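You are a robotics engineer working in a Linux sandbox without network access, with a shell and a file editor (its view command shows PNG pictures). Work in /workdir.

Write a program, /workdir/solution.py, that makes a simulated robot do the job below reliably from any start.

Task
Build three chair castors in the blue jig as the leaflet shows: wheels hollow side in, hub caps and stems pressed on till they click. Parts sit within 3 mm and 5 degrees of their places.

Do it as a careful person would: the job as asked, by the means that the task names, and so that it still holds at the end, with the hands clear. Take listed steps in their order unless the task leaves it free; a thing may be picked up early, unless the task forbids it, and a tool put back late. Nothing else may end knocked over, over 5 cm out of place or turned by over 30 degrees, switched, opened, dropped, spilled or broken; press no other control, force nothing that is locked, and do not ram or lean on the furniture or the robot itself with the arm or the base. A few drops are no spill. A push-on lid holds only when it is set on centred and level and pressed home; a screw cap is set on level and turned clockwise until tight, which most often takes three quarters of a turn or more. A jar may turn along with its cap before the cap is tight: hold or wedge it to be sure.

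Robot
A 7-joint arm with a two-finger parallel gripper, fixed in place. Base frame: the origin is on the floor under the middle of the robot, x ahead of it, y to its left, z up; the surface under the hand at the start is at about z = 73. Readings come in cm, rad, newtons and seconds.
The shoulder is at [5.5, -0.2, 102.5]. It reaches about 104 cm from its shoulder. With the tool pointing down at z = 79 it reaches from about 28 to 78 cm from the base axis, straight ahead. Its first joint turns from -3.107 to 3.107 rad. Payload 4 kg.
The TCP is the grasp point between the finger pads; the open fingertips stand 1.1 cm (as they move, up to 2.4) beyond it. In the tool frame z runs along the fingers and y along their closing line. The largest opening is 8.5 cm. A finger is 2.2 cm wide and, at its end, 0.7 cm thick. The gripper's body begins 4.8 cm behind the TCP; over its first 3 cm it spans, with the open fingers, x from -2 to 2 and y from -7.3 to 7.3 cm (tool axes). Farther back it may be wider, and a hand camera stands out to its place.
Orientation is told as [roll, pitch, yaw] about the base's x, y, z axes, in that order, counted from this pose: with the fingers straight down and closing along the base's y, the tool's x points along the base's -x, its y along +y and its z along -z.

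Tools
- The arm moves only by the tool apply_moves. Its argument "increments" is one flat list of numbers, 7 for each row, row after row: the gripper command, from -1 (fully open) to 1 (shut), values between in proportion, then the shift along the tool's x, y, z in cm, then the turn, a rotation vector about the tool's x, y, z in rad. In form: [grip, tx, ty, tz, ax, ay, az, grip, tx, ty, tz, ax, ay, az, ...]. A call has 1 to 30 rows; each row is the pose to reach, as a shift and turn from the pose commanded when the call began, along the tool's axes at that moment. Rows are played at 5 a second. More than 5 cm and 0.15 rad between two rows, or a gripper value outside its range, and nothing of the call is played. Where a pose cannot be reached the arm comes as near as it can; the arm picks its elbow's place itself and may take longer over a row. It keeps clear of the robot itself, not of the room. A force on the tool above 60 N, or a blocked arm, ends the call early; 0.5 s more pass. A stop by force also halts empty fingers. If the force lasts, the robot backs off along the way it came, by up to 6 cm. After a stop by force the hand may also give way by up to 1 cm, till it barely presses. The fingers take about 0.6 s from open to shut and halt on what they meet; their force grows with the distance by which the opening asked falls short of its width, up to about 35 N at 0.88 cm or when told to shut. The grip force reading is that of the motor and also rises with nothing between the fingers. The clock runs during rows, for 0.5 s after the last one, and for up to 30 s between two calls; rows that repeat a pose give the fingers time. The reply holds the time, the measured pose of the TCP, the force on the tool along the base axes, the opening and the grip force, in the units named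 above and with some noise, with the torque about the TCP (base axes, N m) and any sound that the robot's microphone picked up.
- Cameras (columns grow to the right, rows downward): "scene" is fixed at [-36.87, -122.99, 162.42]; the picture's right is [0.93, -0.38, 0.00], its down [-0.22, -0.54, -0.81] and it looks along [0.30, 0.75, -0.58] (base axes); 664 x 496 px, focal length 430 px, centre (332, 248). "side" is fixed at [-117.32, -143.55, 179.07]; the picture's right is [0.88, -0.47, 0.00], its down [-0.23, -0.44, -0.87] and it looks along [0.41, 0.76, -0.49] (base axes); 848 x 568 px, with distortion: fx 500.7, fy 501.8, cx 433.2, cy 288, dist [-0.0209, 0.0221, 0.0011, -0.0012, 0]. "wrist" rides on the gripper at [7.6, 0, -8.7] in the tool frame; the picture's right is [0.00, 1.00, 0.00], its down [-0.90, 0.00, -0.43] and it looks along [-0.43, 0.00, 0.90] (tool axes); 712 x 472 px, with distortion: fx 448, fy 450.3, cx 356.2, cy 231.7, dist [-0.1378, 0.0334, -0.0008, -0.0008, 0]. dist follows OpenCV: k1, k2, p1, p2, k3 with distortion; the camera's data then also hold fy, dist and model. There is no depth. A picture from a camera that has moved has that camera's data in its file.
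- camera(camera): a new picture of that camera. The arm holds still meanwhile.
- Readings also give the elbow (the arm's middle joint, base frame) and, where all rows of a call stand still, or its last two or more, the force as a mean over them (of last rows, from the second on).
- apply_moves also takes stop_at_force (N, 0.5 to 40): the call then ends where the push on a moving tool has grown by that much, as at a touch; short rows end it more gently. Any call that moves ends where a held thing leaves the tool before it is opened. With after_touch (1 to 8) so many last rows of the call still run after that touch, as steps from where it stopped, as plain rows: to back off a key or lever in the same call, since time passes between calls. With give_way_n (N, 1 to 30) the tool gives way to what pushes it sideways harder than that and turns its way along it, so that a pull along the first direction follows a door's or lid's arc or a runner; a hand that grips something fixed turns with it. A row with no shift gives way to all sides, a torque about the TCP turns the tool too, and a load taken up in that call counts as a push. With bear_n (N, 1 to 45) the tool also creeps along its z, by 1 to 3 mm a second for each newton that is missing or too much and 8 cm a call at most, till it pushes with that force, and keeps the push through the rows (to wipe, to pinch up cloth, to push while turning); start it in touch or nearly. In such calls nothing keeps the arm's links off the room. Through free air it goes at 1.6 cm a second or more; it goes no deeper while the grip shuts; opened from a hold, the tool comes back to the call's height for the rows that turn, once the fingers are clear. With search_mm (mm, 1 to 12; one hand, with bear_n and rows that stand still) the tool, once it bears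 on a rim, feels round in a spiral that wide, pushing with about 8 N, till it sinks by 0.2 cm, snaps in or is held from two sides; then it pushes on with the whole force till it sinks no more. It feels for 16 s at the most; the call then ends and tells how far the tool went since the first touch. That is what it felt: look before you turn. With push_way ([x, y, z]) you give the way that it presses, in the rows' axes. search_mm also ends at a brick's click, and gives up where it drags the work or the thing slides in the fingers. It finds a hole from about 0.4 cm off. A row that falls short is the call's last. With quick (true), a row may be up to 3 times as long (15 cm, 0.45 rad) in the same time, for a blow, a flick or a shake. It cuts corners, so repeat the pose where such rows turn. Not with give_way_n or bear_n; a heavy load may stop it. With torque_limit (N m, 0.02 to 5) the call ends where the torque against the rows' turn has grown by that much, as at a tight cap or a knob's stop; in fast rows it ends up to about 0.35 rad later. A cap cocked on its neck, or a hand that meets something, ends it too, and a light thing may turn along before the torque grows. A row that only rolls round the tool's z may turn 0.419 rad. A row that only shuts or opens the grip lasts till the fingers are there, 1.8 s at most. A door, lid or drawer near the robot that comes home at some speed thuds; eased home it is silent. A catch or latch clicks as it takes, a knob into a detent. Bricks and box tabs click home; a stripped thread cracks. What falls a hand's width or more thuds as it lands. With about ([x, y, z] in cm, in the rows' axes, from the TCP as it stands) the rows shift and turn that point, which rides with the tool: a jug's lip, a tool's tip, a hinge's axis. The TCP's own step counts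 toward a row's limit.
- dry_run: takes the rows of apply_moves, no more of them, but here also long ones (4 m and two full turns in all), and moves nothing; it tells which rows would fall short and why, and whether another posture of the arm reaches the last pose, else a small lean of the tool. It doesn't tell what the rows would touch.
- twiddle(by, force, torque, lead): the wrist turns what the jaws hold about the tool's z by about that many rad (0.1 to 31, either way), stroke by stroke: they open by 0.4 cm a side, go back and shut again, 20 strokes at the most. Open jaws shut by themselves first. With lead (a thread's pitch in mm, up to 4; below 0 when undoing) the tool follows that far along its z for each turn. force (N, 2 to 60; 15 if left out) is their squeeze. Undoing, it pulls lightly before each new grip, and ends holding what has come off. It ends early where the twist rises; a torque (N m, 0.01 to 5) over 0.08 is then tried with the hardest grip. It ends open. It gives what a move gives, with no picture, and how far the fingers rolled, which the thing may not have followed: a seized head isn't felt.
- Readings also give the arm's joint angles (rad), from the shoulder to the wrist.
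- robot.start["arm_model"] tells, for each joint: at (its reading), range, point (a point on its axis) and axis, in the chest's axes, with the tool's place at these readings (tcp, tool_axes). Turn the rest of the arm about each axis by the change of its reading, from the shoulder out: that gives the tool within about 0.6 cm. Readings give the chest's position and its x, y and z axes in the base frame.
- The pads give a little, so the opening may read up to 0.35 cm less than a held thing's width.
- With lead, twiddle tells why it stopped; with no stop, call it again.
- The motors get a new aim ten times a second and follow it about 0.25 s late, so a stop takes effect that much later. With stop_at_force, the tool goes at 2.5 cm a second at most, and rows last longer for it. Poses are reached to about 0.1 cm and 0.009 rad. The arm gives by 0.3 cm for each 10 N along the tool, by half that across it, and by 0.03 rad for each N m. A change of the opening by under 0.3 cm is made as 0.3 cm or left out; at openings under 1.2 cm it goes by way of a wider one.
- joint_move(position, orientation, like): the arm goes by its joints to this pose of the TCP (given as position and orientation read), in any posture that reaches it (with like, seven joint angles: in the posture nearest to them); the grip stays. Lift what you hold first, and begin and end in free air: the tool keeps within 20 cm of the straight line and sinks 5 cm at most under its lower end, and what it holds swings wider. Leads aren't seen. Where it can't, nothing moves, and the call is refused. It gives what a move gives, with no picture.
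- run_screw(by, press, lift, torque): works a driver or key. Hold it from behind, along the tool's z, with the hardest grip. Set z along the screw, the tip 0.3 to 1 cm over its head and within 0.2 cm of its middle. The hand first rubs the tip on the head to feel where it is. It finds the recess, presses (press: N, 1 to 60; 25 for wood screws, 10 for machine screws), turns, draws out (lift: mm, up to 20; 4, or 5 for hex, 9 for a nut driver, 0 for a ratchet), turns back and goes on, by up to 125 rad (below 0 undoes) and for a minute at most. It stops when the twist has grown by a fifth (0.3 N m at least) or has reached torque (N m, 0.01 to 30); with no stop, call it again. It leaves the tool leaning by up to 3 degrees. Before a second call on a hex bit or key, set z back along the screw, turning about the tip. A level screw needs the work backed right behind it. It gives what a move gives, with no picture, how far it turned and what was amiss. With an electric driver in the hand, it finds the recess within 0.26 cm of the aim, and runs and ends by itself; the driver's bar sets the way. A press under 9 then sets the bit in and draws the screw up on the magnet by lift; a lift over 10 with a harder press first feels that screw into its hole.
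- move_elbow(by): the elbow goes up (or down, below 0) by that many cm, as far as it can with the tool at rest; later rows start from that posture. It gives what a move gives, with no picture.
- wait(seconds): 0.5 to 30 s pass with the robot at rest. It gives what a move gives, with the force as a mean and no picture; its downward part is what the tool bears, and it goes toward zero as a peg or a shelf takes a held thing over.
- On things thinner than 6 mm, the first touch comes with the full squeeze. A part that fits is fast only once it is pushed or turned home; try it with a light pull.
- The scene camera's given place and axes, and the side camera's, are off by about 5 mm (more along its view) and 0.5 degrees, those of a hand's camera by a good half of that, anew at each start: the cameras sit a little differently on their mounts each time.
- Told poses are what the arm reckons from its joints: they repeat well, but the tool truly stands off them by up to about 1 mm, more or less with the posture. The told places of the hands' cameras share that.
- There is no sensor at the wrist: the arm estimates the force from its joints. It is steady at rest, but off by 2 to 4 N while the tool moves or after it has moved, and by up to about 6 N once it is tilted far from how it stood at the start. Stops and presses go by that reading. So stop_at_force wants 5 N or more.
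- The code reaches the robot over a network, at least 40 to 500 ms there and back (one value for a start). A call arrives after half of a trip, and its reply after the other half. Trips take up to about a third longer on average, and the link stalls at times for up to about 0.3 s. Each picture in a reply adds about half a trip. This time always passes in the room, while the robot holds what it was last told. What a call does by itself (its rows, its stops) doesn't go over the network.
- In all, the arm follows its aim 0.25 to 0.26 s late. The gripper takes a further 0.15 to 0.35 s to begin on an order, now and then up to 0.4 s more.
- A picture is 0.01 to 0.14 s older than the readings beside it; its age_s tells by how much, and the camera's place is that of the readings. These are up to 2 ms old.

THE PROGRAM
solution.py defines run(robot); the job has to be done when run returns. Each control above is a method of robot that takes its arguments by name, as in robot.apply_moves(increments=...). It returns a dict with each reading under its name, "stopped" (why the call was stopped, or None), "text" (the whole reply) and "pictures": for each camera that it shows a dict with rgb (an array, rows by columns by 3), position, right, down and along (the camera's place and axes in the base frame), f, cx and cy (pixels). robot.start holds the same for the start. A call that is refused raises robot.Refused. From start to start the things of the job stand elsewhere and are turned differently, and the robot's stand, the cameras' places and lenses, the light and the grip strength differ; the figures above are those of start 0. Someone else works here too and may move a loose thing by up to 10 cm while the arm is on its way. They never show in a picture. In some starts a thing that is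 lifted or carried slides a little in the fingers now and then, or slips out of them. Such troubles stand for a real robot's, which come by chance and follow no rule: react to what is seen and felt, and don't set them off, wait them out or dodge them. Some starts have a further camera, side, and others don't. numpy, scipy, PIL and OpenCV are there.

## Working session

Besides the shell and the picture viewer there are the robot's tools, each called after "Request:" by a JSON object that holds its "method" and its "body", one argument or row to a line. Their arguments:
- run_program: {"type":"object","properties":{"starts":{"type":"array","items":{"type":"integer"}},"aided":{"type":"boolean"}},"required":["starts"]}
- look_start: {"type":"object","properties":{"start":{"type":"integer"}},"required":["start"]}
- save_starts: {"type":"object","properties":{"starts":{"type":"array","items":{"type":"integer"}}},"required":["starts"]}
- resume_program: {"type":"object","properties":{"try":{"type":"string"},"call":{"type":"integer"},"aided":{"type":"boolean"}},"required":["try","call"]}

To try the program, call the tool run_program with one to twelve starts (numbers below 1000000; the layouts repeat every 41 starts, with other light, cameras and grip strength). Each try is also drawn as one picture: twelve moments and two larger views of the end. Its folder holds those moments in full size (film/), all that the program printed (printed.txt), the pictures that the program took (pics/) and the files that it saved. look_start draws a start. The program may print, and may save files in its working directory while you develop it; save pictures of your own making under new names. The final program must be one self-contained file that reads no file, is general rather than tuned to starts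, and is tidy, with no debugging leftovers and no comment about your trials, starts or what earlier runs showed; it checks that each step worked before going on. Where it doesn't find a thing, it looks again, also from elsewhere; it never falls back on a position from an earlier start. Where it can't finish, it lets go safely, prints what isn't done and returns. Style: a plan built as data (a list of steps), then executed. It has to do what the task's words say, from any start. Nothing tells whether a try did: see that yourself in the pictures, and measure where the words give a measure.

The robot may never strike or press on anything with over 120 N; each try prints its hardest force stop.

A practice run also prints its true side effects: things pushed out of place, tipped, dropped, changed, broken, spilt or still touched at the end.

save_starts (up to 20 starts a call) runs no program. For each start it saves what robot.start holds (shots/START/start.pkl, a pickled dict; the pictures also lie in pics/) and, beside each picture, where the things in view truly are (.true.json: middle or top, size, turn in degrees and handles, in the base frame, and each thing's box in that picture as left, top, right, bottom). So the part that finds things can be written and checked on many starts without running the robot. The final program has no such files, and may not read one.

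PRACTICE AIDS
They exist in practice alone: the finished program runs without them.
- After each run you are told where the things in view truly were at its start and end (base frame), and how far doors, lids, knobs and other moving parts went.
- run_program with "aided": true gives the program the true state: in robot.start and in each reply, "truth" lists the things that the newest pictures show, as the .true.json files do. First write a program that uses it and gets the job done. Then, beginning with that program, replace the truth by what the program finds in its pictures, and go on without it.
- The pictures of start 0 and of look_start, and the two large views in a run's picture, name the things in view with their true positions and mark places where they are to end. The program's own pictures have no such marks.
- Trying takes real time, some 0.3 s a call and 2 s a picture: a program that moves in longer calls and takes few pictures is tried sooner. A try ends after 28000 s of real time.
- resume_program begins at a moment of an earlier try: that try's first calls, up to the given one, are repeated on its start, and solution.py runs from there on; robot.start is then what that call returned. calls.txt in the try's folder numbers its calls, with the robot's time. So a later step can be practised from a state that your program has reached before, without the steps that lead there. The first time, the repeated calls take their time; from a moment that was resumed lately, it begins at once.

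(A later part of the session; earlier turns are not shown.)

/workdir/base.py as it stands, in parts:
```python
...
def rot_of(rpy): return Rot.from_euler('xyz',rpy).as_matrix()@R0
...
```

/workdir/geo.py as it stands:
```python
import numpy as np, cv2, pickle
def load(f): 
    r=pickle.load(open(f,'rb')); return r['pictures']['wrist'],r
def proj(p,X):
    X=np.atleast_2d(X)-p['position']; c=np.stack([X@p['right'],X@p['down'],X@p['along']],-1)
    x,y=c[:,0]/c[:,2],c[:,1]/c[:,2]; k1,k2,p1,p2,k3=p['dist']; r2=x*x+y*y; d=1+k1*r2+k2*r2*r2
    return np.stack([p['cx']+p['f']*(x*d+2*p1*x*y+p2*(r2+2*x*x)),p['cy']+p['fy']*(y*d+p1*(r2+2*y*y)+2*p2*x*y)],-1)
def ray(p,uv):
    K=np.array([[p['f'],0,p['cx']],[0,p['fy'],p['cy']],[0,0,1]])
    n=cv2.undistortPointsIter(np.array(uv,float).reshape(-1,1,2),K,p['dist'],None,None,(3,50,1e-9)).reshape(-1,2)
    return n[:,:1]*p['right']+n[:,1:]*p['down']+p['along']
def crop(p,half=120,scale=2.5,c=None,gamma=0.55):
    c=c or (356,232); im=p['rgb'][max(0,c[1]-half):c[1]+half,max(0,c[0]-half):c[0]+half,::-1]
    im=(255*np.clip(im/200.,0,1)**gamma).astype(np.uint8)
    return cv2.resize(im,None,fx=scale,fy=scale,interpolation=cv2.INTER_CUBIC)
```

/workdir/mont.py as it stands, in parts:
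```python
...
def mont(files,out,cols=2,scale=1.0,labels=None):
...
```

View /workdir/v/body.png

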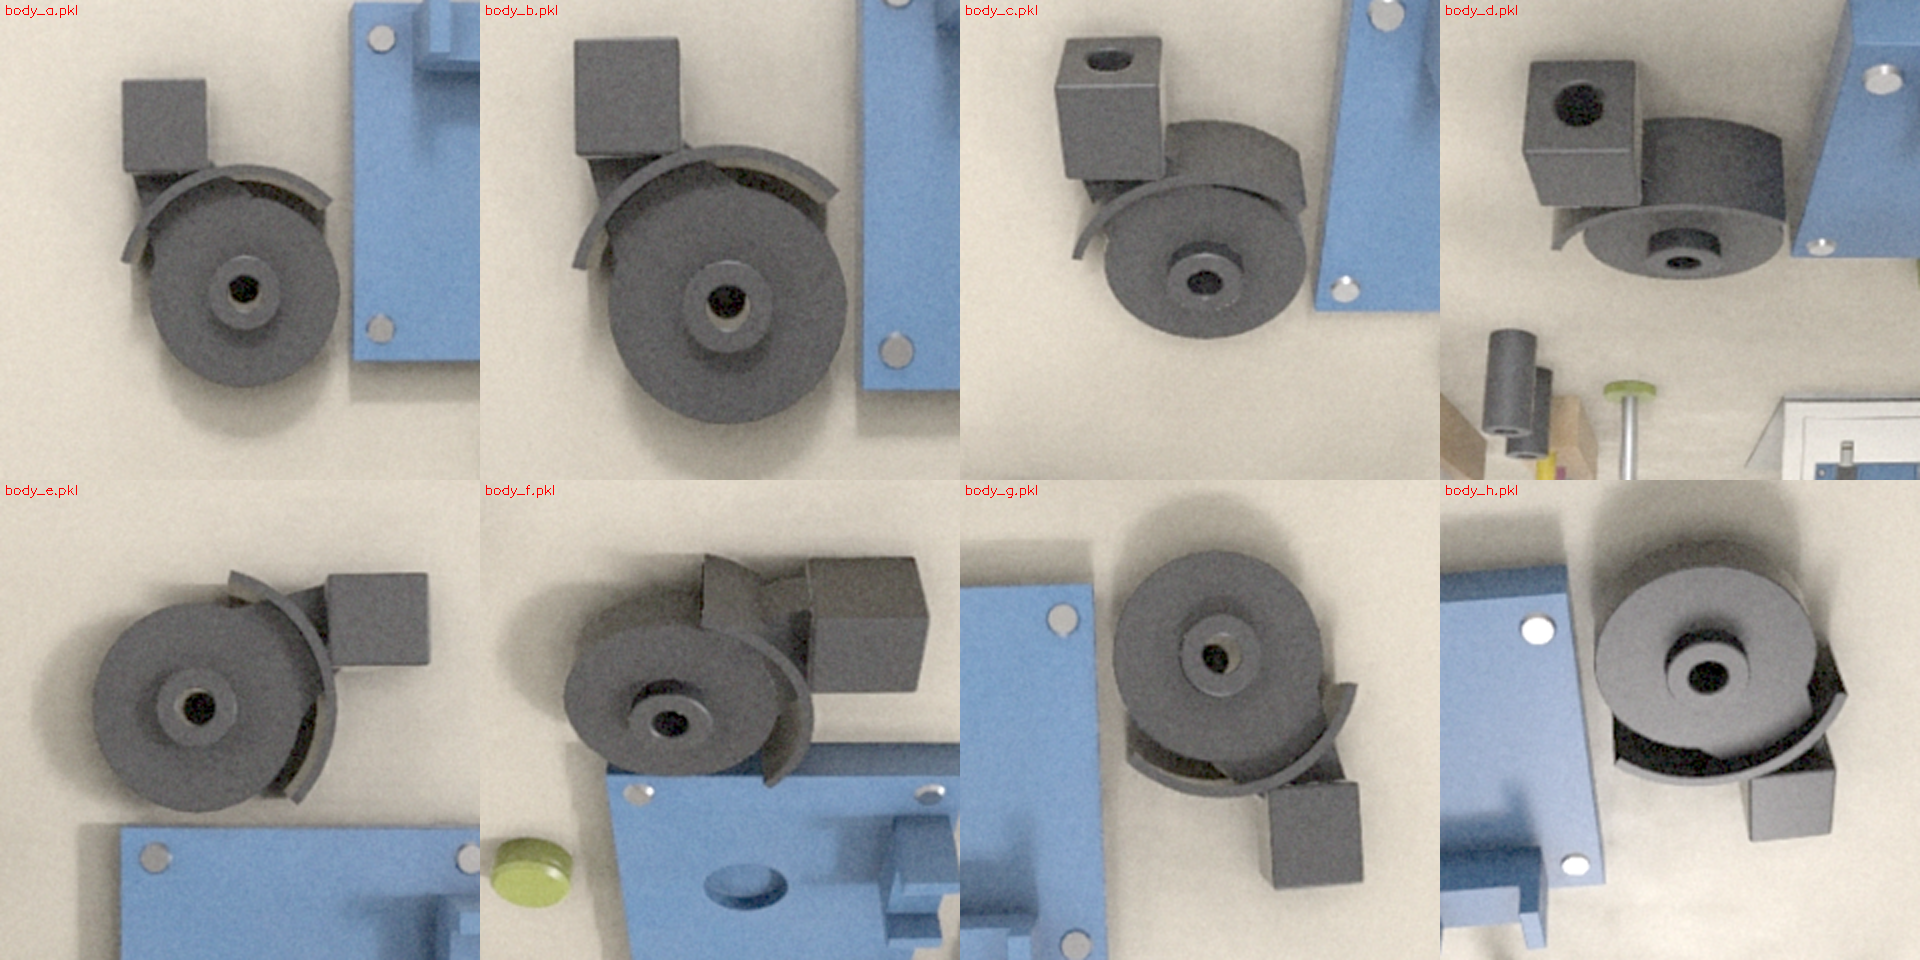

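View /workdir/v/stem.png

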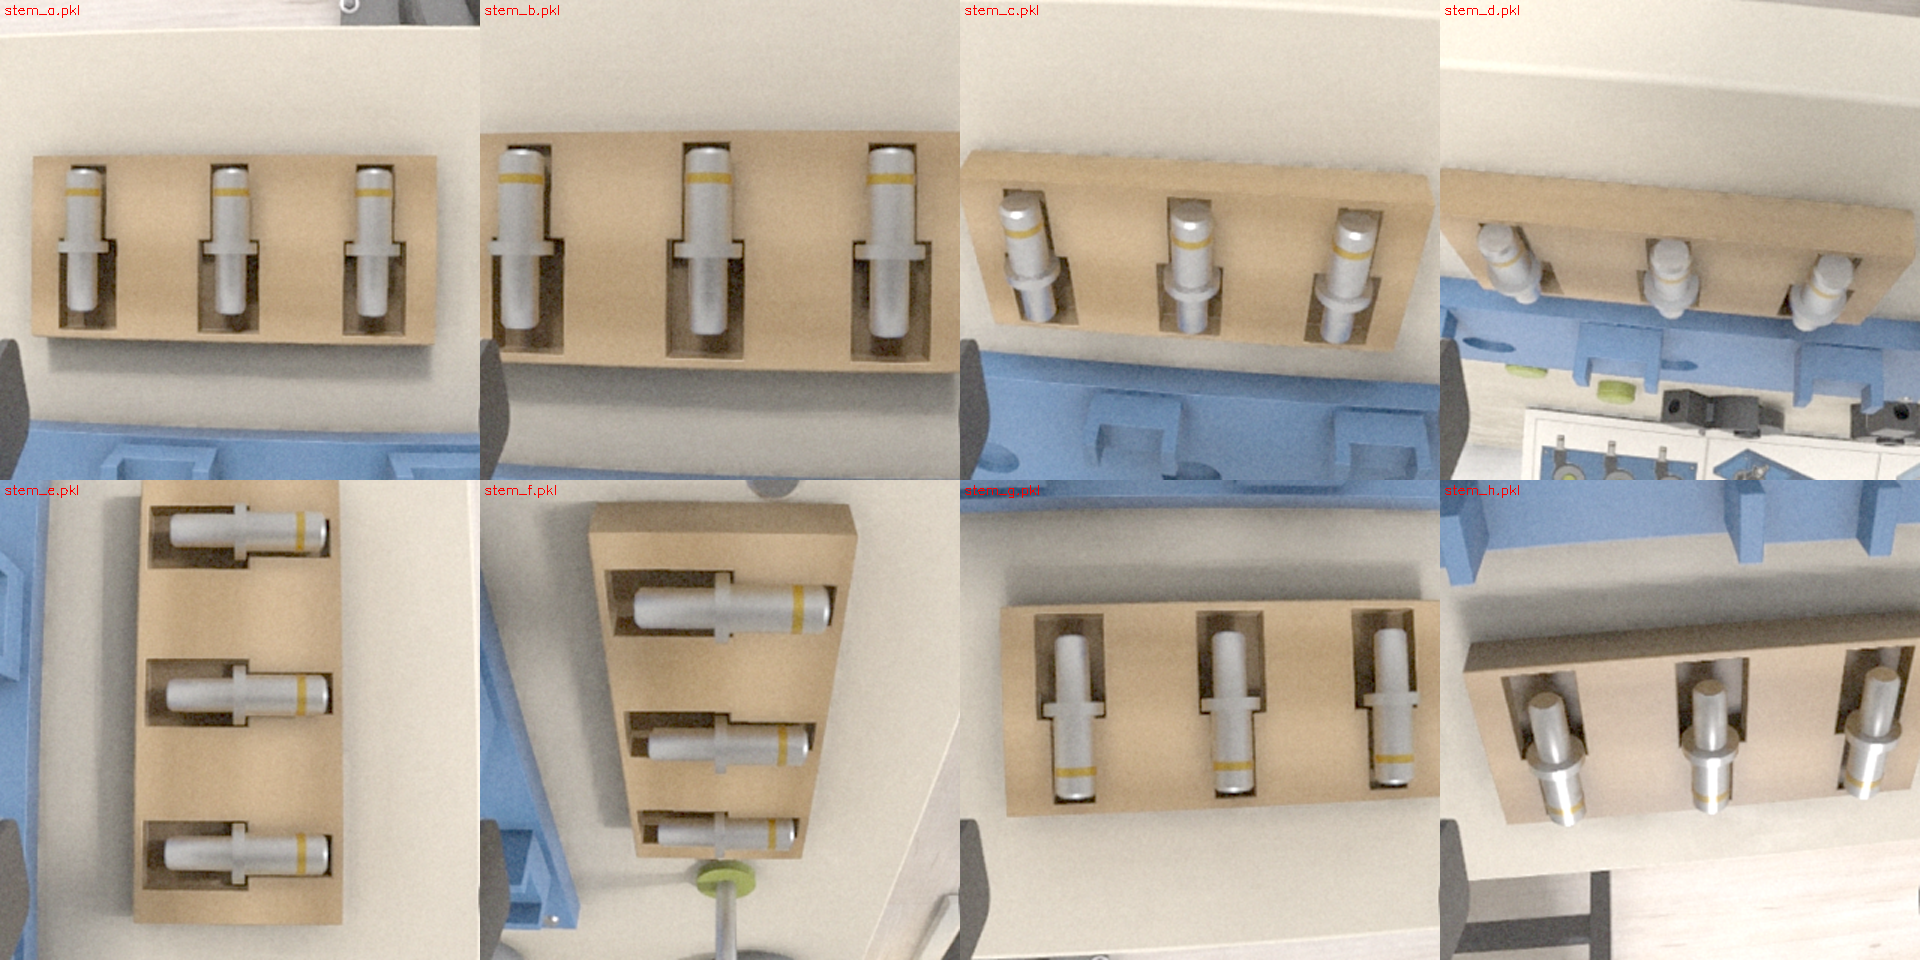

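View /workdir/v/axle.png

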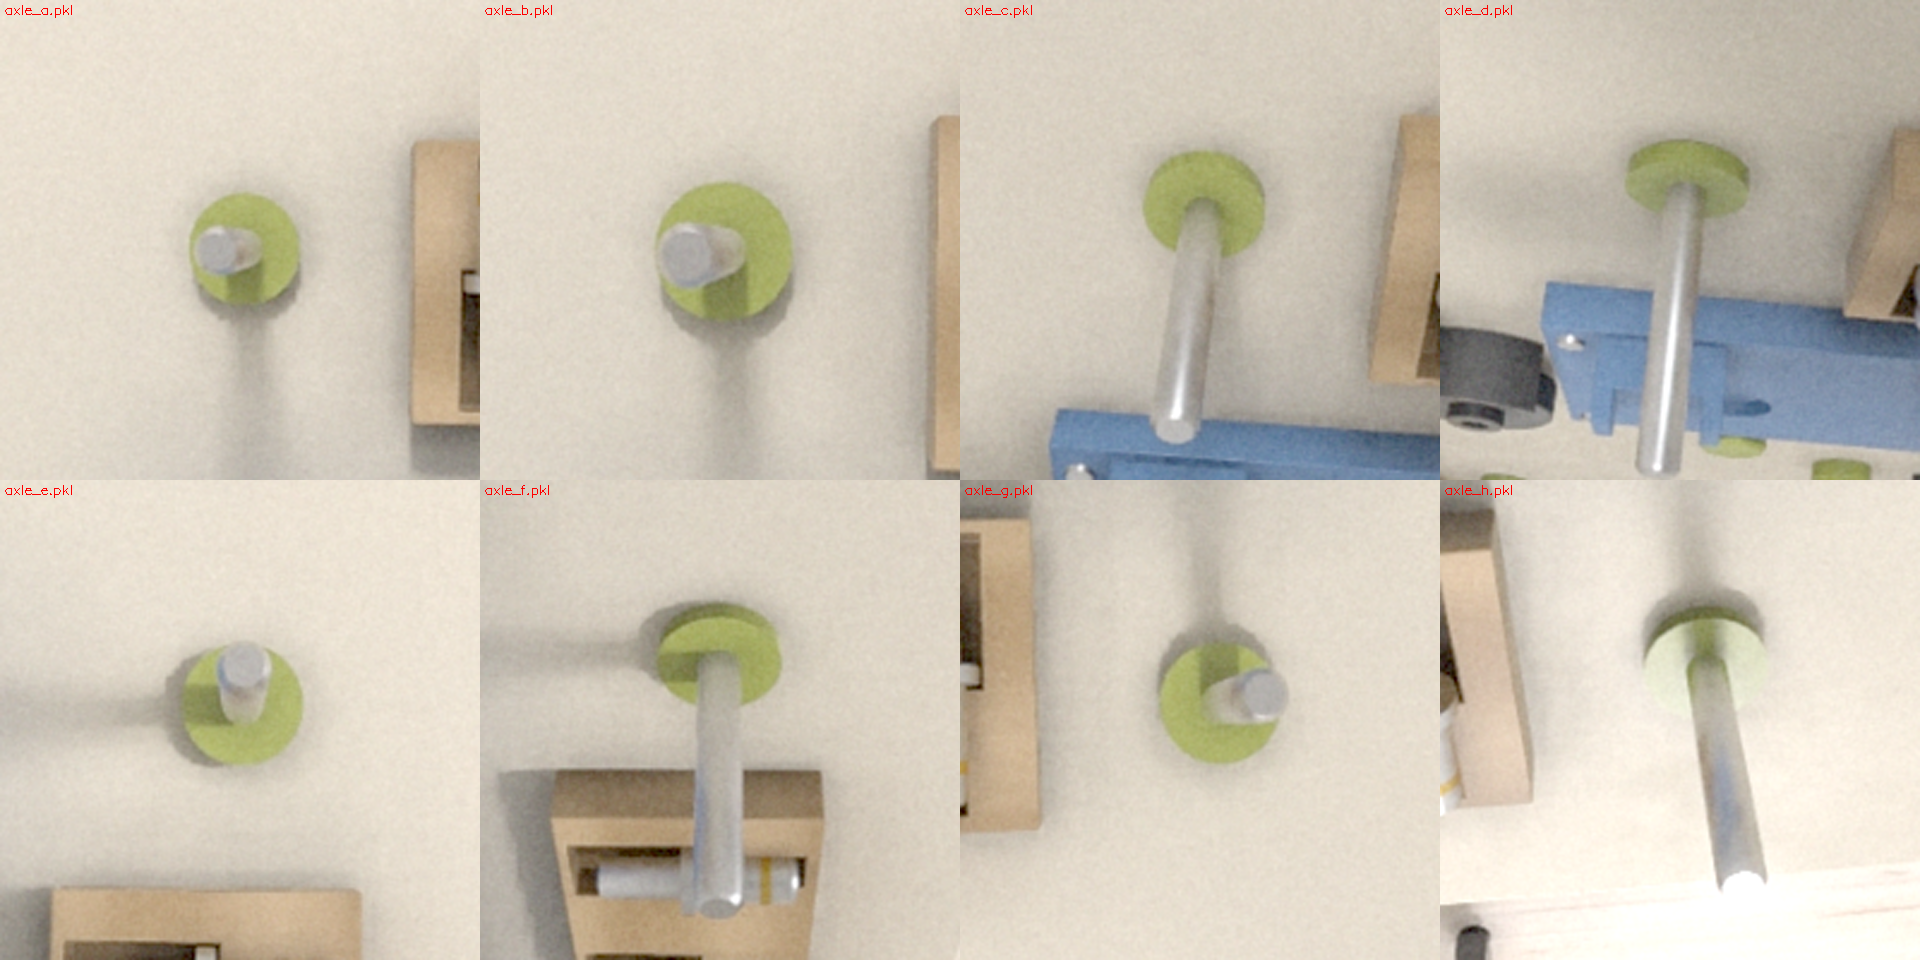

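View /workdir/v/jig.png

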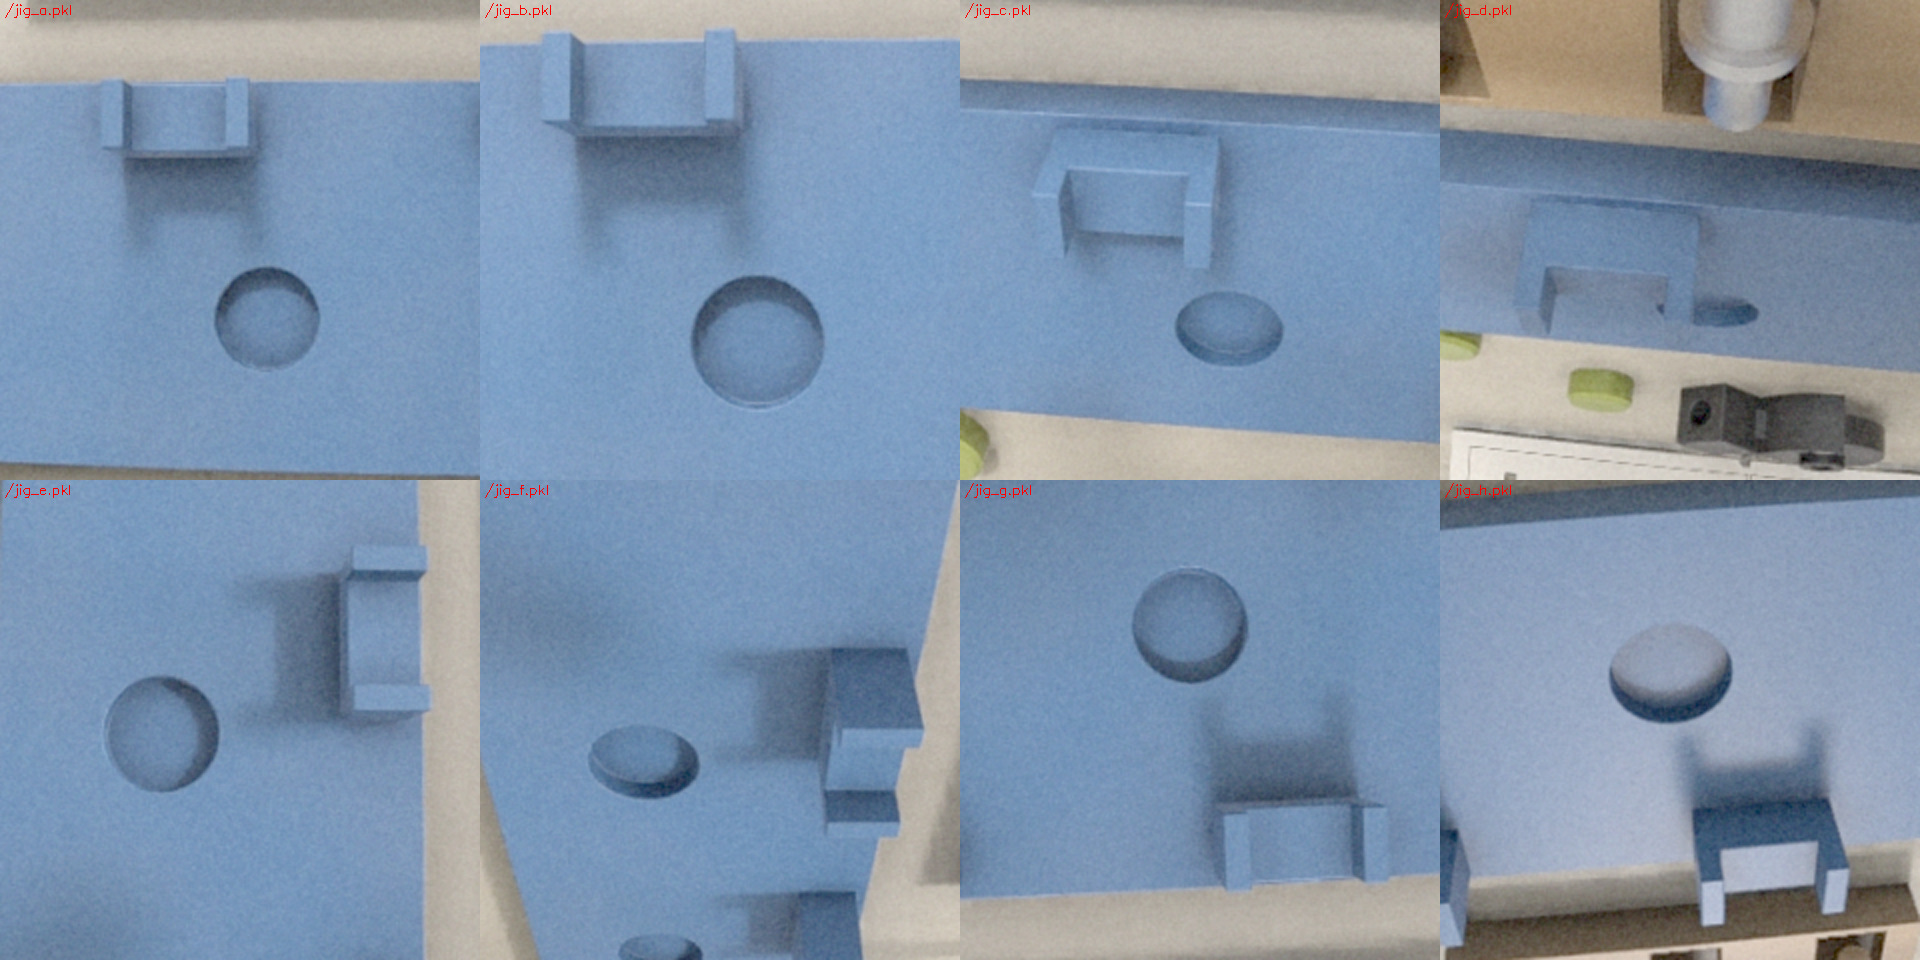

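View /workdir/v/wheel.png

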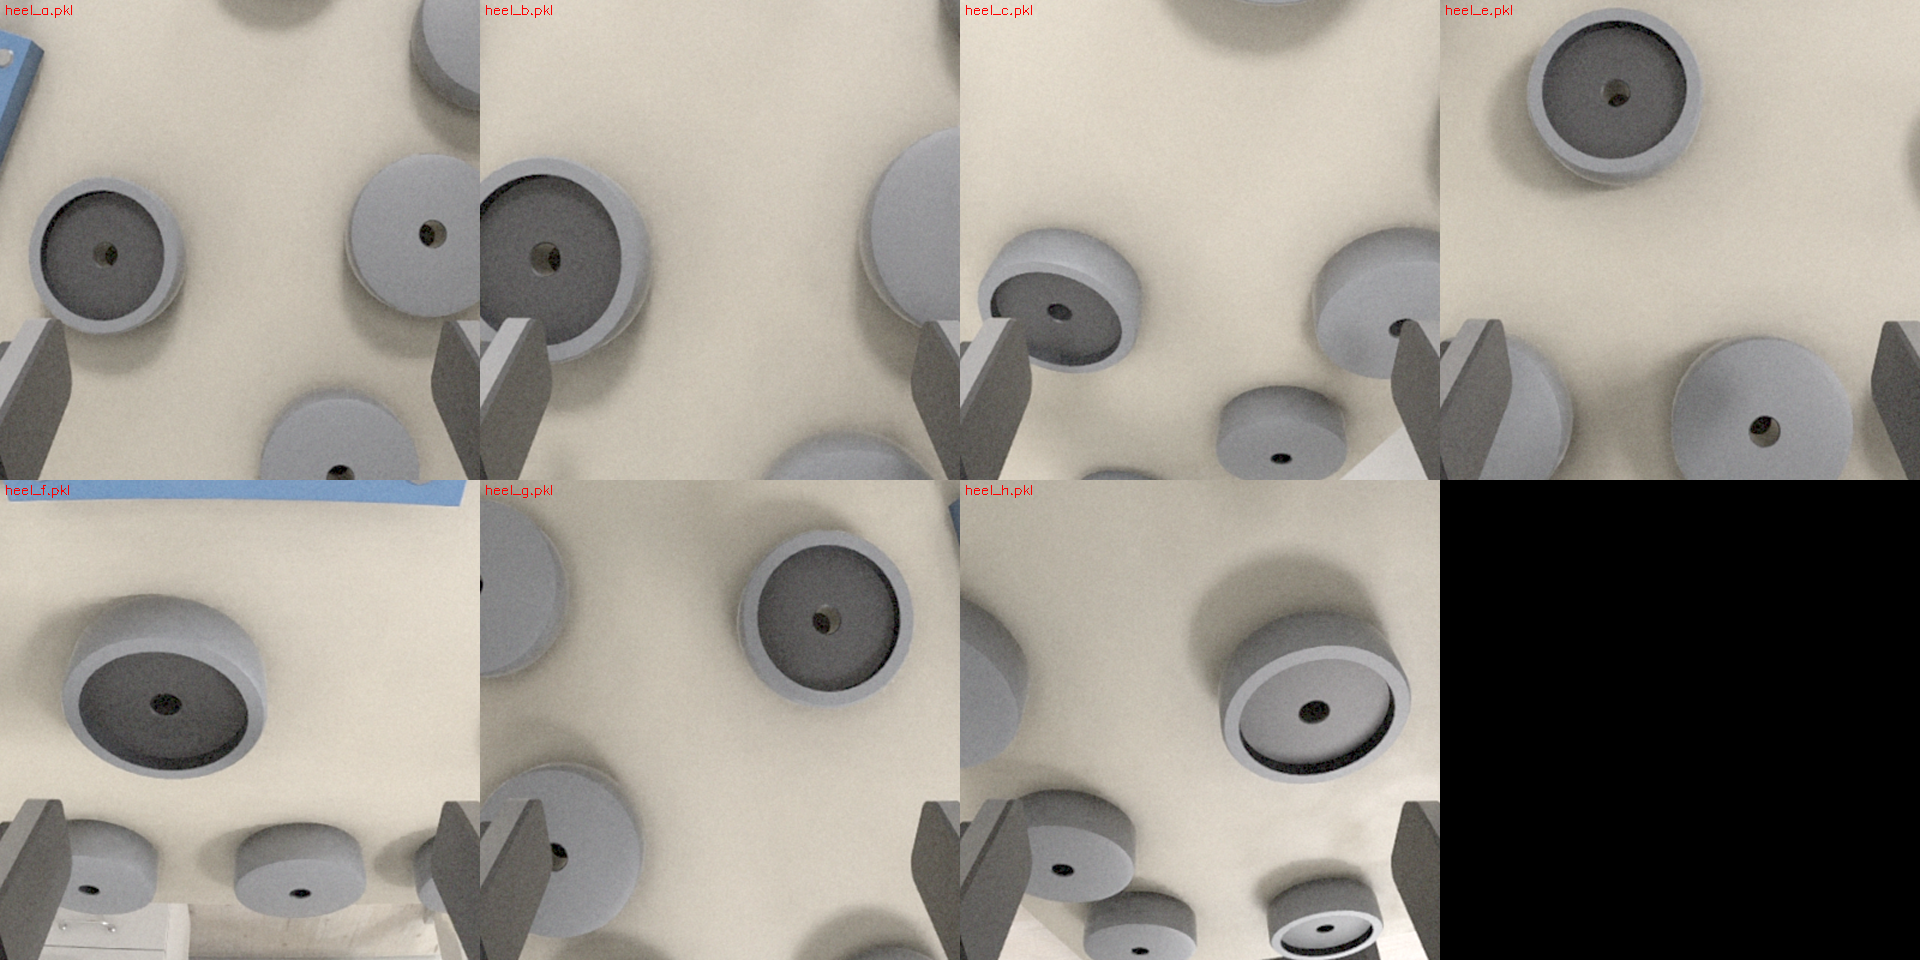

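```bash
cd /workdir; python3 -c "
from geo import *; from base import *
import glob
np.set_printoptions(precision=4,suppress=True,linewidth=150)
def he(r):
    p=r['pictures']['wrist']; R=rot_of(r['orientation']); C=np.stack([p['right'],p['down'],p['along']],1)
    N=np.array([[0,1,0],[-.903,0,-.43],[-.43,0,.903]]).T
    return R.T@(p['position']-r['position']), np.degrees(Rot.from_matrix(N.T@R.T@C).as_rotvec())
for s in range(12): print(s,*he(pickle.load(open(f'shots/{s}/start.pkl','rb'))))
for f in sorted(glob.glob('runs/004_start0/*.pkl'))[:16]:
    r=load(f)[1]; print(f[-10:],*he(r),r['position'],r['orientation'],r['wrist_force'],r['joint angles'])
"
cat > fit.py <<'E'
import numpy as np, cv2
from scipy.spatial.transform import Rotation as Rot
from scipy.ndimage import map_coordinates
def turn(w): return Rot.from_rotvec(w).as_matrix()
def rz(a): return turn([0,0,a])
class View:
    def __init__(s,p):
        s.p=p; s.rgb=p['rgb']; s.pos0=np.array(p['position'],float)
        u,_,vt=np.linalg.svd(np.stack([p['right'],p['down'],p['along']],1)); s.ax0=u@vt
        s.img=cv2.GaussianBlur(np.sqrt(s.rgb.astype(np.float32))*16,(0,0),0.6)
        s.mount(np.zeros(6))
    def mount(s,m): s.pos=s.pos0+s.ax0@m[:3]; s.ax=s.ax0@turn(m[3:6])
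    def px(s,X):
        p=s.p; c=(X-s.pos)@s.ax; z=np.maximum(c[...,2],1e-3); x,y=c[...,0]/z,c[...,1]/z
        k1,k2,p1,p2,k3=p['dist']; r2=x*x+y*y; d=1+k1*r2+k2*r2*r2
        return np.stack([p['cx']+p['f']*(x*d+2*p1*x*y+p2*(r2+2*x*x)),p['cy']+p['fy']*(y*d+p1*(r2+2*y*y)+2*p2*x*y)],-1)
# solids: ('cyl',frame R,origin,r,h) ('box',R,lo,hi) ('ring',R,origin,r)
I=np.eye(3); AX=turn([0,np.pi/2,0])
def cyl(r,z0,z1,at=(0,0),R=I): return ('cyl',R,np.array([at[0],at[1],z0],float),r,z1-z0)
def ring(r,z,at=(0,0),R=I): return ('ring',R,np.array([at[0],at[1],z],float),r,0)
def box(x,y,z,R=I): return ('box',R,np.array([x[0],y[0],z[0]],float),np.array([x[1],y[1],z[1]],float),0)
def outline(model,eye,counts=None,gap=0.15):
    P=[];T=[];ID=[];C=[]
    for i,(k,R,o,a,h) in enumerate(model):
        e=R.T@eye; pts=[]
        def cnt(L):
            n=counts[len(C)] if counts else max(2,int(L/gap)); C.append(n); return n
        def seg(A,B):
            n=cnt(np.linalg.norm(B-A)); t=(np.arange(n)+.5)[:,None]/n; pts.append((A+t*(B-A),np.tile((B-A)/np.linalg.norm(B-A),(n,1))))
        if k=='box':
            for ax in range(3):
                for u in (0,1):
                    for v in (0,1):
                        A=o.copy(); j,l=(ax+1)%3,(ax+2)%3; A[j]=(o,a)[u][j]; A[l]=(o,a)[v][l]; B=A.copy(); B[ax]=a[ax]; seg(A,B)
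        else:
            for z in ((0,h) if k=='cyl' else (0,)):
                n=cnt(2*np.pi*a); t=np.arange(n)*2*np.pi/n
                pts.append((o+np.stack([a*np.cos(t),a*np.sin(t),0*t+z],1),np.stack([-np.sin(t),np.cos(t),0*t],1)))
            if k=='cyl':
                d=e-o; D=np.hypot(d[0],d[1]); b=np.arctan2(d[1],d[0]); c=np.arccos(min(1,a/D))
                for t in (b-c,b+c):
                    A=o+[a*np.cos(t),a*np.sin(t),0]; seg(A,A+[0,0,h])
        for p,t in pts: P.append(p@R.T); T.append(t@R.T); ID.append(np.full(len(p),i))
    return np.vstack(P),np.vstack(T),np.concatenate(ID),C
def hidden(model,P,eye,eps=0.02):
    out=np.zeros(len(P),bool)
    for k,R,o,a,h in model:
        if k=='ring': continue
        p=P@R; d=R.T@eye-p; d=np.where(np.abs(d)<1e-9,1e-9,d)
        if k=='box':
            t0=(o+eps-p)/d; t1=(a-eps-p)/d; lo=np.minimum(t0,t1).max(1); hi=np.maximum(t0,t1).min(1)
        else:
            q=p-o; t0=(eps-q[:,2])/d[:,2]; t1=(h-eps-q[:,2])/d[:,2]
            A=(d[:,:2]**2).sum(1); B=(q[:,:2]*d[:,:2]).sum(1); disc=B*B-A*((q[:,:2]**2).sum(1)-(a-eps)**2)
            sq=np.sqrt(np.maximum(disc,0)); lo=np.maximum(np.minimum(t0,t1),(-B-sq)/A); hi=np.minimum(np.maximum(t0,t1),(-B+sq)/A)
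        out|=(hi>lo)&(hi>0)&(lo<1)
    return out
def finger_mask(uv):
    m=np.zeros((472,712),np.uint8)
    cv2.fillPoly(m,[np.array([[175,292],[212,292],[222,350],[185,472],[0,472],[0,405],[95,395],[135,318]]),np.array([[520,292],[557,292],[597,318],[640,395],[712,405],[712,472],[548,472],[510,350]])],1)
    m=cv2.dilate(m,np.ones((7,7)))
    return m[np.clip(uv[:,1],0,471).astype(int),np.clip(uv[:,0],0,711).astype(int)]>0
def edges(v,uv,n,reach):
    s=np.arange(-reach-1,reach+1.01,0.5); t=np.stack([-n[:,1],n[:,0]],1); prof=0
    for k in (-1.5,0,1.5):
        q=(uv[:,None]+s[None,:,None]*n[:,None]+k*t[:,None]).astype(np.float32)
        prof=prof+cv2.remap(v.img,q[...,0],q[...,1],cv2.INTER_CUBIC,borderMode=cv2.BORDER_REPLICATE)/3
    g=np.linalg.norm(prof[:,2:]-prof[:,:-2],axis=2); s=s[1:-1]
    pk=(g[:,1:-1]>=g[:,2:])&(g[:,1:-1]>g[:,:-2])
    sc=pk*g[:,1:-1]*np.exp(-0.5*(s[1:-1]/(0.6*reach))**2); j=sc.argmax(1)+1; i=np.arange(len(j))
    a,b,c=g[i,j-1],g[i,j],g[i,j+1]
    off=s[j]+0.25*(a-c)/np.minimum(a-2*b+c,-1e-6)
    return np.where(pk.any(1),off,0),b*pk.any(1)
def solve(items,x0,free,reaches=(10,6,4,2.5,2,2),verbose=True,prior=None,mask=finger_mask):
    "items: list of (view, fn(x)->(model,R,t,mount))"
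    x=dict(x0)
    for reach in reaches:
        obs=[]
        for v,fn in items:
            model,R,t,m=fn(x); v.mount(m); eye=R.T@(v.pos-t)
            P,T,ID,C=outline(model,eye); uv=v.px(P@R.T+t); d=v.px((P+0.01*T)@R.T+t)-uv
            L=np.linalg.norm(d,axis=1); n=np.stack([-d[:,1],d[:,0]],1)/np.maximum(L,1e-9)[:,None]
            c=(P@R.T+t-v.pos)@v.ax
            ok=~hidden(model,P,eye)&(uv>6).all(1)&(uv<[705,465]).all(1)&(c[:,2]>np.hypot(c[:,0],c[:,1])*0.8)&(L>0.05)
            if mask: ok&=~mask(uv)
            if ok.sum()==0: continue
            off,g=edges(v,uv[ok],n[ok],reach)
            obs.append((v,fn,C,ok,uv[ok]+off[:,None]*n[ok],n[ok],np.clip((g-4)/15,0,1),ID[ok]))
        def res(x):
            out=[]
            for v,fn,C,ok,q,n,w,_ in obs:
                model,R,t,m=fn(x); v.mount(m); P=outline(model,R.T@(v.pos-t),C)[0][ok]
                out.append(((v.px(P@R.T+t)-q)*n).sum(1))
            return np.concatenate(out)
        W=np.concatenate([o[6] for o in obs]); r=res(x)
        J=np.stack([(res({**x,k:x[k]+1e-4})-r)/1e-4 for k in free],1); dx=np.zeros(len(free))
        pr=np.array([1/(prior or {}).get(k,1.0)**2 for k in free]); d0=np.array([x[k]-x0[k] for k in free])
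        for it in range(8):
            e=r+J@dx; w=W/(1+(e/(0.25*reach))**2)**(1 if it<3 else 2)
            H=J.T@(w[:,None]*J)+np.diag(pr); dx=-np.linalg.solve(H,J.T@(w*r)+pr*d0)
        for k,d in zip(free,dx): x[k]+=d
        e=r+J@dx
        if verbose: print(reach,len(e),'med',np.median(np.abs(e[W>.5])).round(3),'inl',np.mean(np.abs(e[W>.5])<0.7).round(2))
    return x,obs
def overlay(v,fn,x,scale=3,pad=20,maxw=640):
    model,R,t,m=fn(x); v.mount(m); eye=R.T@(v.pos-t); P=outline(model,eye,gap=0.12)[0]; uv=v.px(P[~hidden(model,P,eye)]@R.T+t)
    uv=uv[(uv>0).all(1)&(uv<[711,471]).all(1)]
    if len(uv)==0: return np.zeros((10,10,3),np.uint8)
    lo=np.maximum(uv.min(0)-pad,0).astype(int); hi=np.minimum(uv.max(0)+pad,[712,472]).astype(int)
    scale=min(maxw/(hi[0]-lo[0]),maxw*0.8/(hi[1]-lo[1]))
    im=(255*np.clip(v.rgb[lo[1]:hi[1],lo[0]:hi[0],::-1]/220.,0,1)**0.6).astype(np.uint8)
    im=cv2.resize(im,None,fx=scale,fy=scale,interpolation=cv2.INTER_CUBIC)
    for q in (uv-lo+.5)*scale-.5: im[int(round(q[1])):int(round(q[1]))+2,int(round(q[0])):int(round(q[0]))+1]=(0,0,255)
    return im
E
cat > m_jig.py <<'E'
from fit import *; from geo import load; import glob,mont,pickle
V={f[-14:-4].split('/')[-1]:View(load(f)[0]) for f in sorted(glob.glob('runs/004_start0/*.pkl'))}
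V['top']=View(load('runs/003_start0/p005.pkl')[0]); V['top2']=View(load('runs/003_start0/p006.pkl')[0])
x=dict(jx=43.4,jy=-30.2,jz=74.2,ja=0.,x0=-5.6,x1=3.65,y0=-13.3,y1=12.4,th=1.2,pitch=8.5,pr=1.2,cx0=-5.2,cx1=-3.7,cy=-1.8,cw=1.55,ci=1.05,h1=1.3,h2=2.3,**{f'm{i}':0. for i in range(6)})
def jig(x):
    m=[box((x['x0'],x['x1']),(x['y0'],x['y1']),(-x['th'],0))]
    for k in (-1,0,1):
        y=k*x['pitch']; c=y+x['cy']
        m+=[ring(x['pr'],0,(0,y)),box((x['cx0'],x['cx1']),(c-x['ci']-.1,c+x['ci']+.1),(-.1,x['h1']))]
        m+=[box((x['cx0'],x['cx1']),(c-x['cw'],c-x['ci']),(-.1,x['h2'])),box((x['cx0'],x['cx1']),(c+x['ci'],c+x['cw']),(-.1,x['h2']))]
    return m,rz(x['ja']),np.array([x['jx'],x['jy'],x['jz']]),np.array([x[f'm{i}'] for i in range(6)])
if __name__=='__main__':
    use=['top','top2']+['jig_'+c for c in 'abcefgh']+['body_a','body_e','body_g','body_h','cap_a','cap_e']
    items=[(V[k],jig) for k in use]
    x,_=solve(items,x,['jx','jy','jz','ja']+[f'm{i}' for i in range(6)],(14,10,8))
    x,_=solve(items,x,list(x),(10,8,6,6,4,3,2,2))
    print({k:round(float(v),4) for k,v in x.items()}); pickle.dump(x,open('jig.pkl','wb'))
    mont.mont([overlay(V[k],jig,x,maxw=950) for k in ['top2','jig_c','jig_f','jig_h']],'v/a.png',2)
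E
time python3 m_jig.py
```

```text
0 [ 7.62 -0.04 -8.85] [-0.0665 -0.0246  0.0935]
1 [ 7.6401 -0.0347 -8.8   ] [-0.0639  0.0264  0.0715]
2 [ 7.6024 -0.01   -8.8052] [-0.039   0.0248  0.0633]
3 [ 7.6724  0.0276 -8.8053] [ 0.0969 -0.105  -0.068 ]
4 [ 7.67    0.0053 -8.82  ] [-0.0997 -0.0549 -0.0453]
5 [ 7.6578 -0.0118 -8.8047] [-0.0761 -0.0679  0.0317]
6 [ 7.61  0.01 -8.81] [-0.0305 -0.038  -0.0334]
7 [ 7.6224 -0.02   -8.7853] [ 0.0148  0.0918 -0.0184]
8 [ 7.6436  0.0347 -8.833 ] [-0.0739  0.0524  0.0442]
9 [ 7.64  0.02 -8.82] [-0.0229  0.0619  0.101 ]
10 [ 7.64   -0.0212 -8.81  ] [0.0155 0.0341 0.0368]
11 [ 7.6   0.   -8.81] [-0.0485 -0.0357 -0.0536]
14 12880 med 1.296 inl 0.32
10 13051 med 1.109 inl 0.37
8 13055 med 1.046 inl 0.39
10 13059 med 0.354 inl 0.74
8 12744 med 0.335 inl 0.78
6 12760 med 0.321 inl 0.81
6 12760 med 0.32 inl 0.8
4 12760 med 0.307 inl 0.82
3 12762 med 0.295 inl 0.83
2 12762 med 0.272 inl 0.83
2 12738 med 0.266 inl 0.83
{'jx': 43.5188, 'jy': -30.5138, 'jz': 74.3495, 'ja': 0.0005, 'x0': -5.5535, 'x1': 3.5888, 'y0': -13.4738, 'y1': 12.4753, 'th': 1.2345, 'pitch': 8.484, 'pr': 1.2216, 'cx0': -5.2569, 'cx1': -3.8141, 'cy': -1.8952, 'cw': 1.5874, 'ci': 1.1087, 'h1': 1.2975, 'h2': 2.153, 'm0': -0.3374, 'm1': 0.0997, 'm2': 0.0215, 'm3': -0.0004, 'm4': 0.004, 'm5': -0.0092}Traceback (most recent call last):
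  File "<string>", line 11, in <module>
    r=load(f)[1]; print(f[-10:],*he(r),r['position'],r['orientation'],r['wrist_force'],r['joint angles'])
                                 ~~^^^
  File "<string>", line 6, in he
    p=r['pictures']['wrist']; R=rot_of(r['orientation']); C=np.stack([p['right'],p['down'],p['along']],1)
                                       ~^^^^^^^^^^^^^^^
KeyError: 'orientation'

real	0m12.319s
user	0m12.939s
sys	0m0.407s
```

View /workdir/v/a.png

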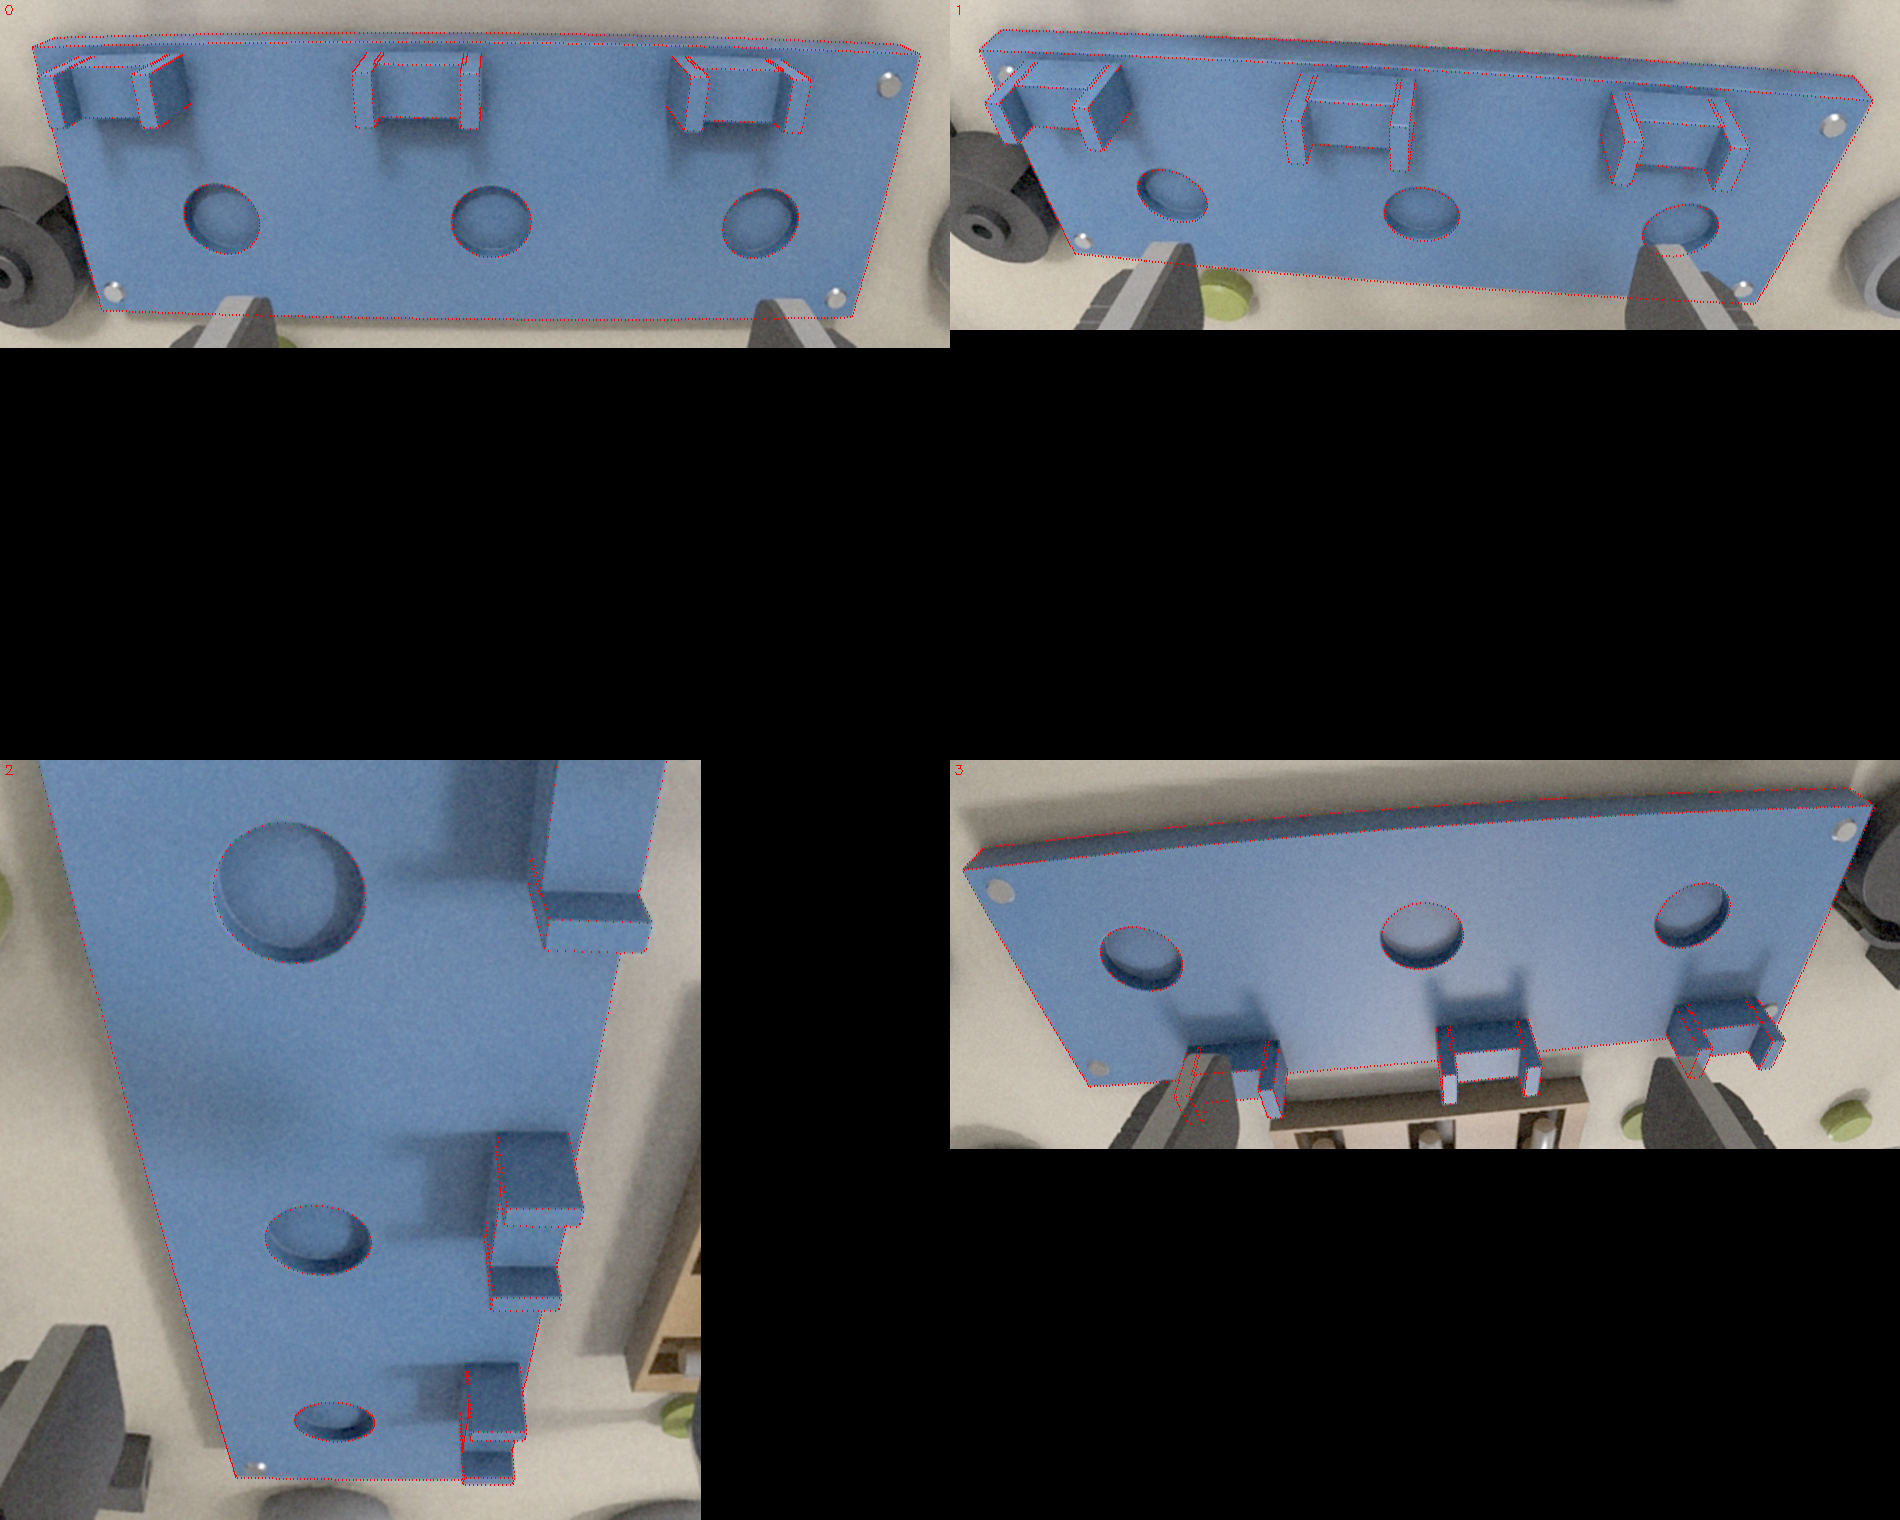

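```bash
cd /workdir; python3 -c "
from geo import *
r=load('runs/004_start0/jig_a.pkl')[1]; print({k:v for k,v in r.items() if k!='pictures'})"
cat > m_parts.py <<'E'
from m_jig import *
import sys
J=pickle.load(open('jig.pkl','rb')); M=np.array([J[f'm{i}'] for i in range(6)]); TZ=J['jz']-1.2
def run(name,fn,x,use,first,show,reach1=(14,10,8,6),reach2=(8,6,5,4,3,2,2),fixed=()):
    items=[(V[k],fn) for k in use]
    x,_=solve(items,x,first,reach1,verbose=False)
    x,_=solve(items,x,[k for k in x if k not in fixed],reach2,verbose=False,prior={k:0.1 for k in x})
    print(name,{k:round(float(v),3) for k,v in x.items()})
    return [overlay(V[k],fn,x,maxw=470) for k in show]
def pose(x): return rz(x.get('a',0)),np.array([x['x'],x['y'],TZ]),M
ims=[]
def axle(x): return [cyl(x['R'],x['z0'],x['h']),cyl(x['r'],x['h'],x['L']-x['c']),cyl(x['r2'],x['h'],x['L'])],*pose(x)
ims+=run('axle',axle,dict(x=31.2,y=-40.6,z0=0.,R=1.13,h=.4,r=.37,L=6.2,c=.12,r2=.27),['axle_'+c for c in 'abcdefgh'],['x','y','L'],['axle_b','axle_d','axle_f','axle_h'])
def wheel(x): return [cyl(x['R'],x['z0'],x['h']),ring(x['Ri'],x['h']),ring(x['r'],x['hf'])],*pose(x)
ims+=run('wheelup',wheel,dict(x=44.4,y=-12.6,z0=0.,R=2.45,h=1.8,Ri=2.05,r=.43,hf=1.5),['wheel_'+c for c in 'abcefgh'],['x','y'],['wheel_e','wheel_f','wheel_c','wheel_h'])
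def wheeld(x): return [cyl(x['R'],x['z0'],x['h']),ring(x['r'],x['h'])],*pose(x)
ims+=run('wheeldn',wheeld,dict(x=39.9,y=-2.3,z0=0.,R=2.45,h=1.8,r=.43),['wheel_'+c for c in 'abcefgh'],['x','y'],['wheel_a','wheel_f','wheel_c','wheel_h'],reach1=(20,14,10,6))
def cap(x): return [cyl(x['R'],x['z0'],x['h']-x['c']),cyl(x['r'],0.2,x['h'])],*pose(x)
ims+=run('cap',cap,dict(x=49.8,y=-38.6,z0=0.,R=1.13,h=1.,c=.12,r=1.0),['cap_'+c for c in 'abcdef']+['body_f'],['x','y'],['cap_b','cap_c','cap_d','cap_f'])
mont.mont(ims,'v/a.png',4)
E
time python3 m_parts.py
```

```text
{'stopped': None, 'text': 'taken', 'taken': ''}
axle {'x': 31.289, 'y': -40.484, 'z0': 0.091, 'R': 1.194, 'h': 0.514, 'r': 0.396, 'L': 5.996, 'c': 0.099, 'r2': 0.298}
wheelup {'x': 44.542, 'y': -12.492, 'z0': -0.161, 'R': 2.43, 'h': 1.743, 'Ri': 2.022, 'r': 0.43, 'hf': 1.5}
wheeldn {'x': 39.794, 'y': -2.096, 'z0': 0.031, 'R': 2.687, 'h': 1.638, 'r': 0.478}
cap {'x': 49.887, 'y': -38.62, 'z0': 0.044, 'R': 1.189, 'h': 0.896, 'c': 0.009, 'r': 1.191}
real	0m1.990s
user	0m1.977s
sys	0m0.205s
```

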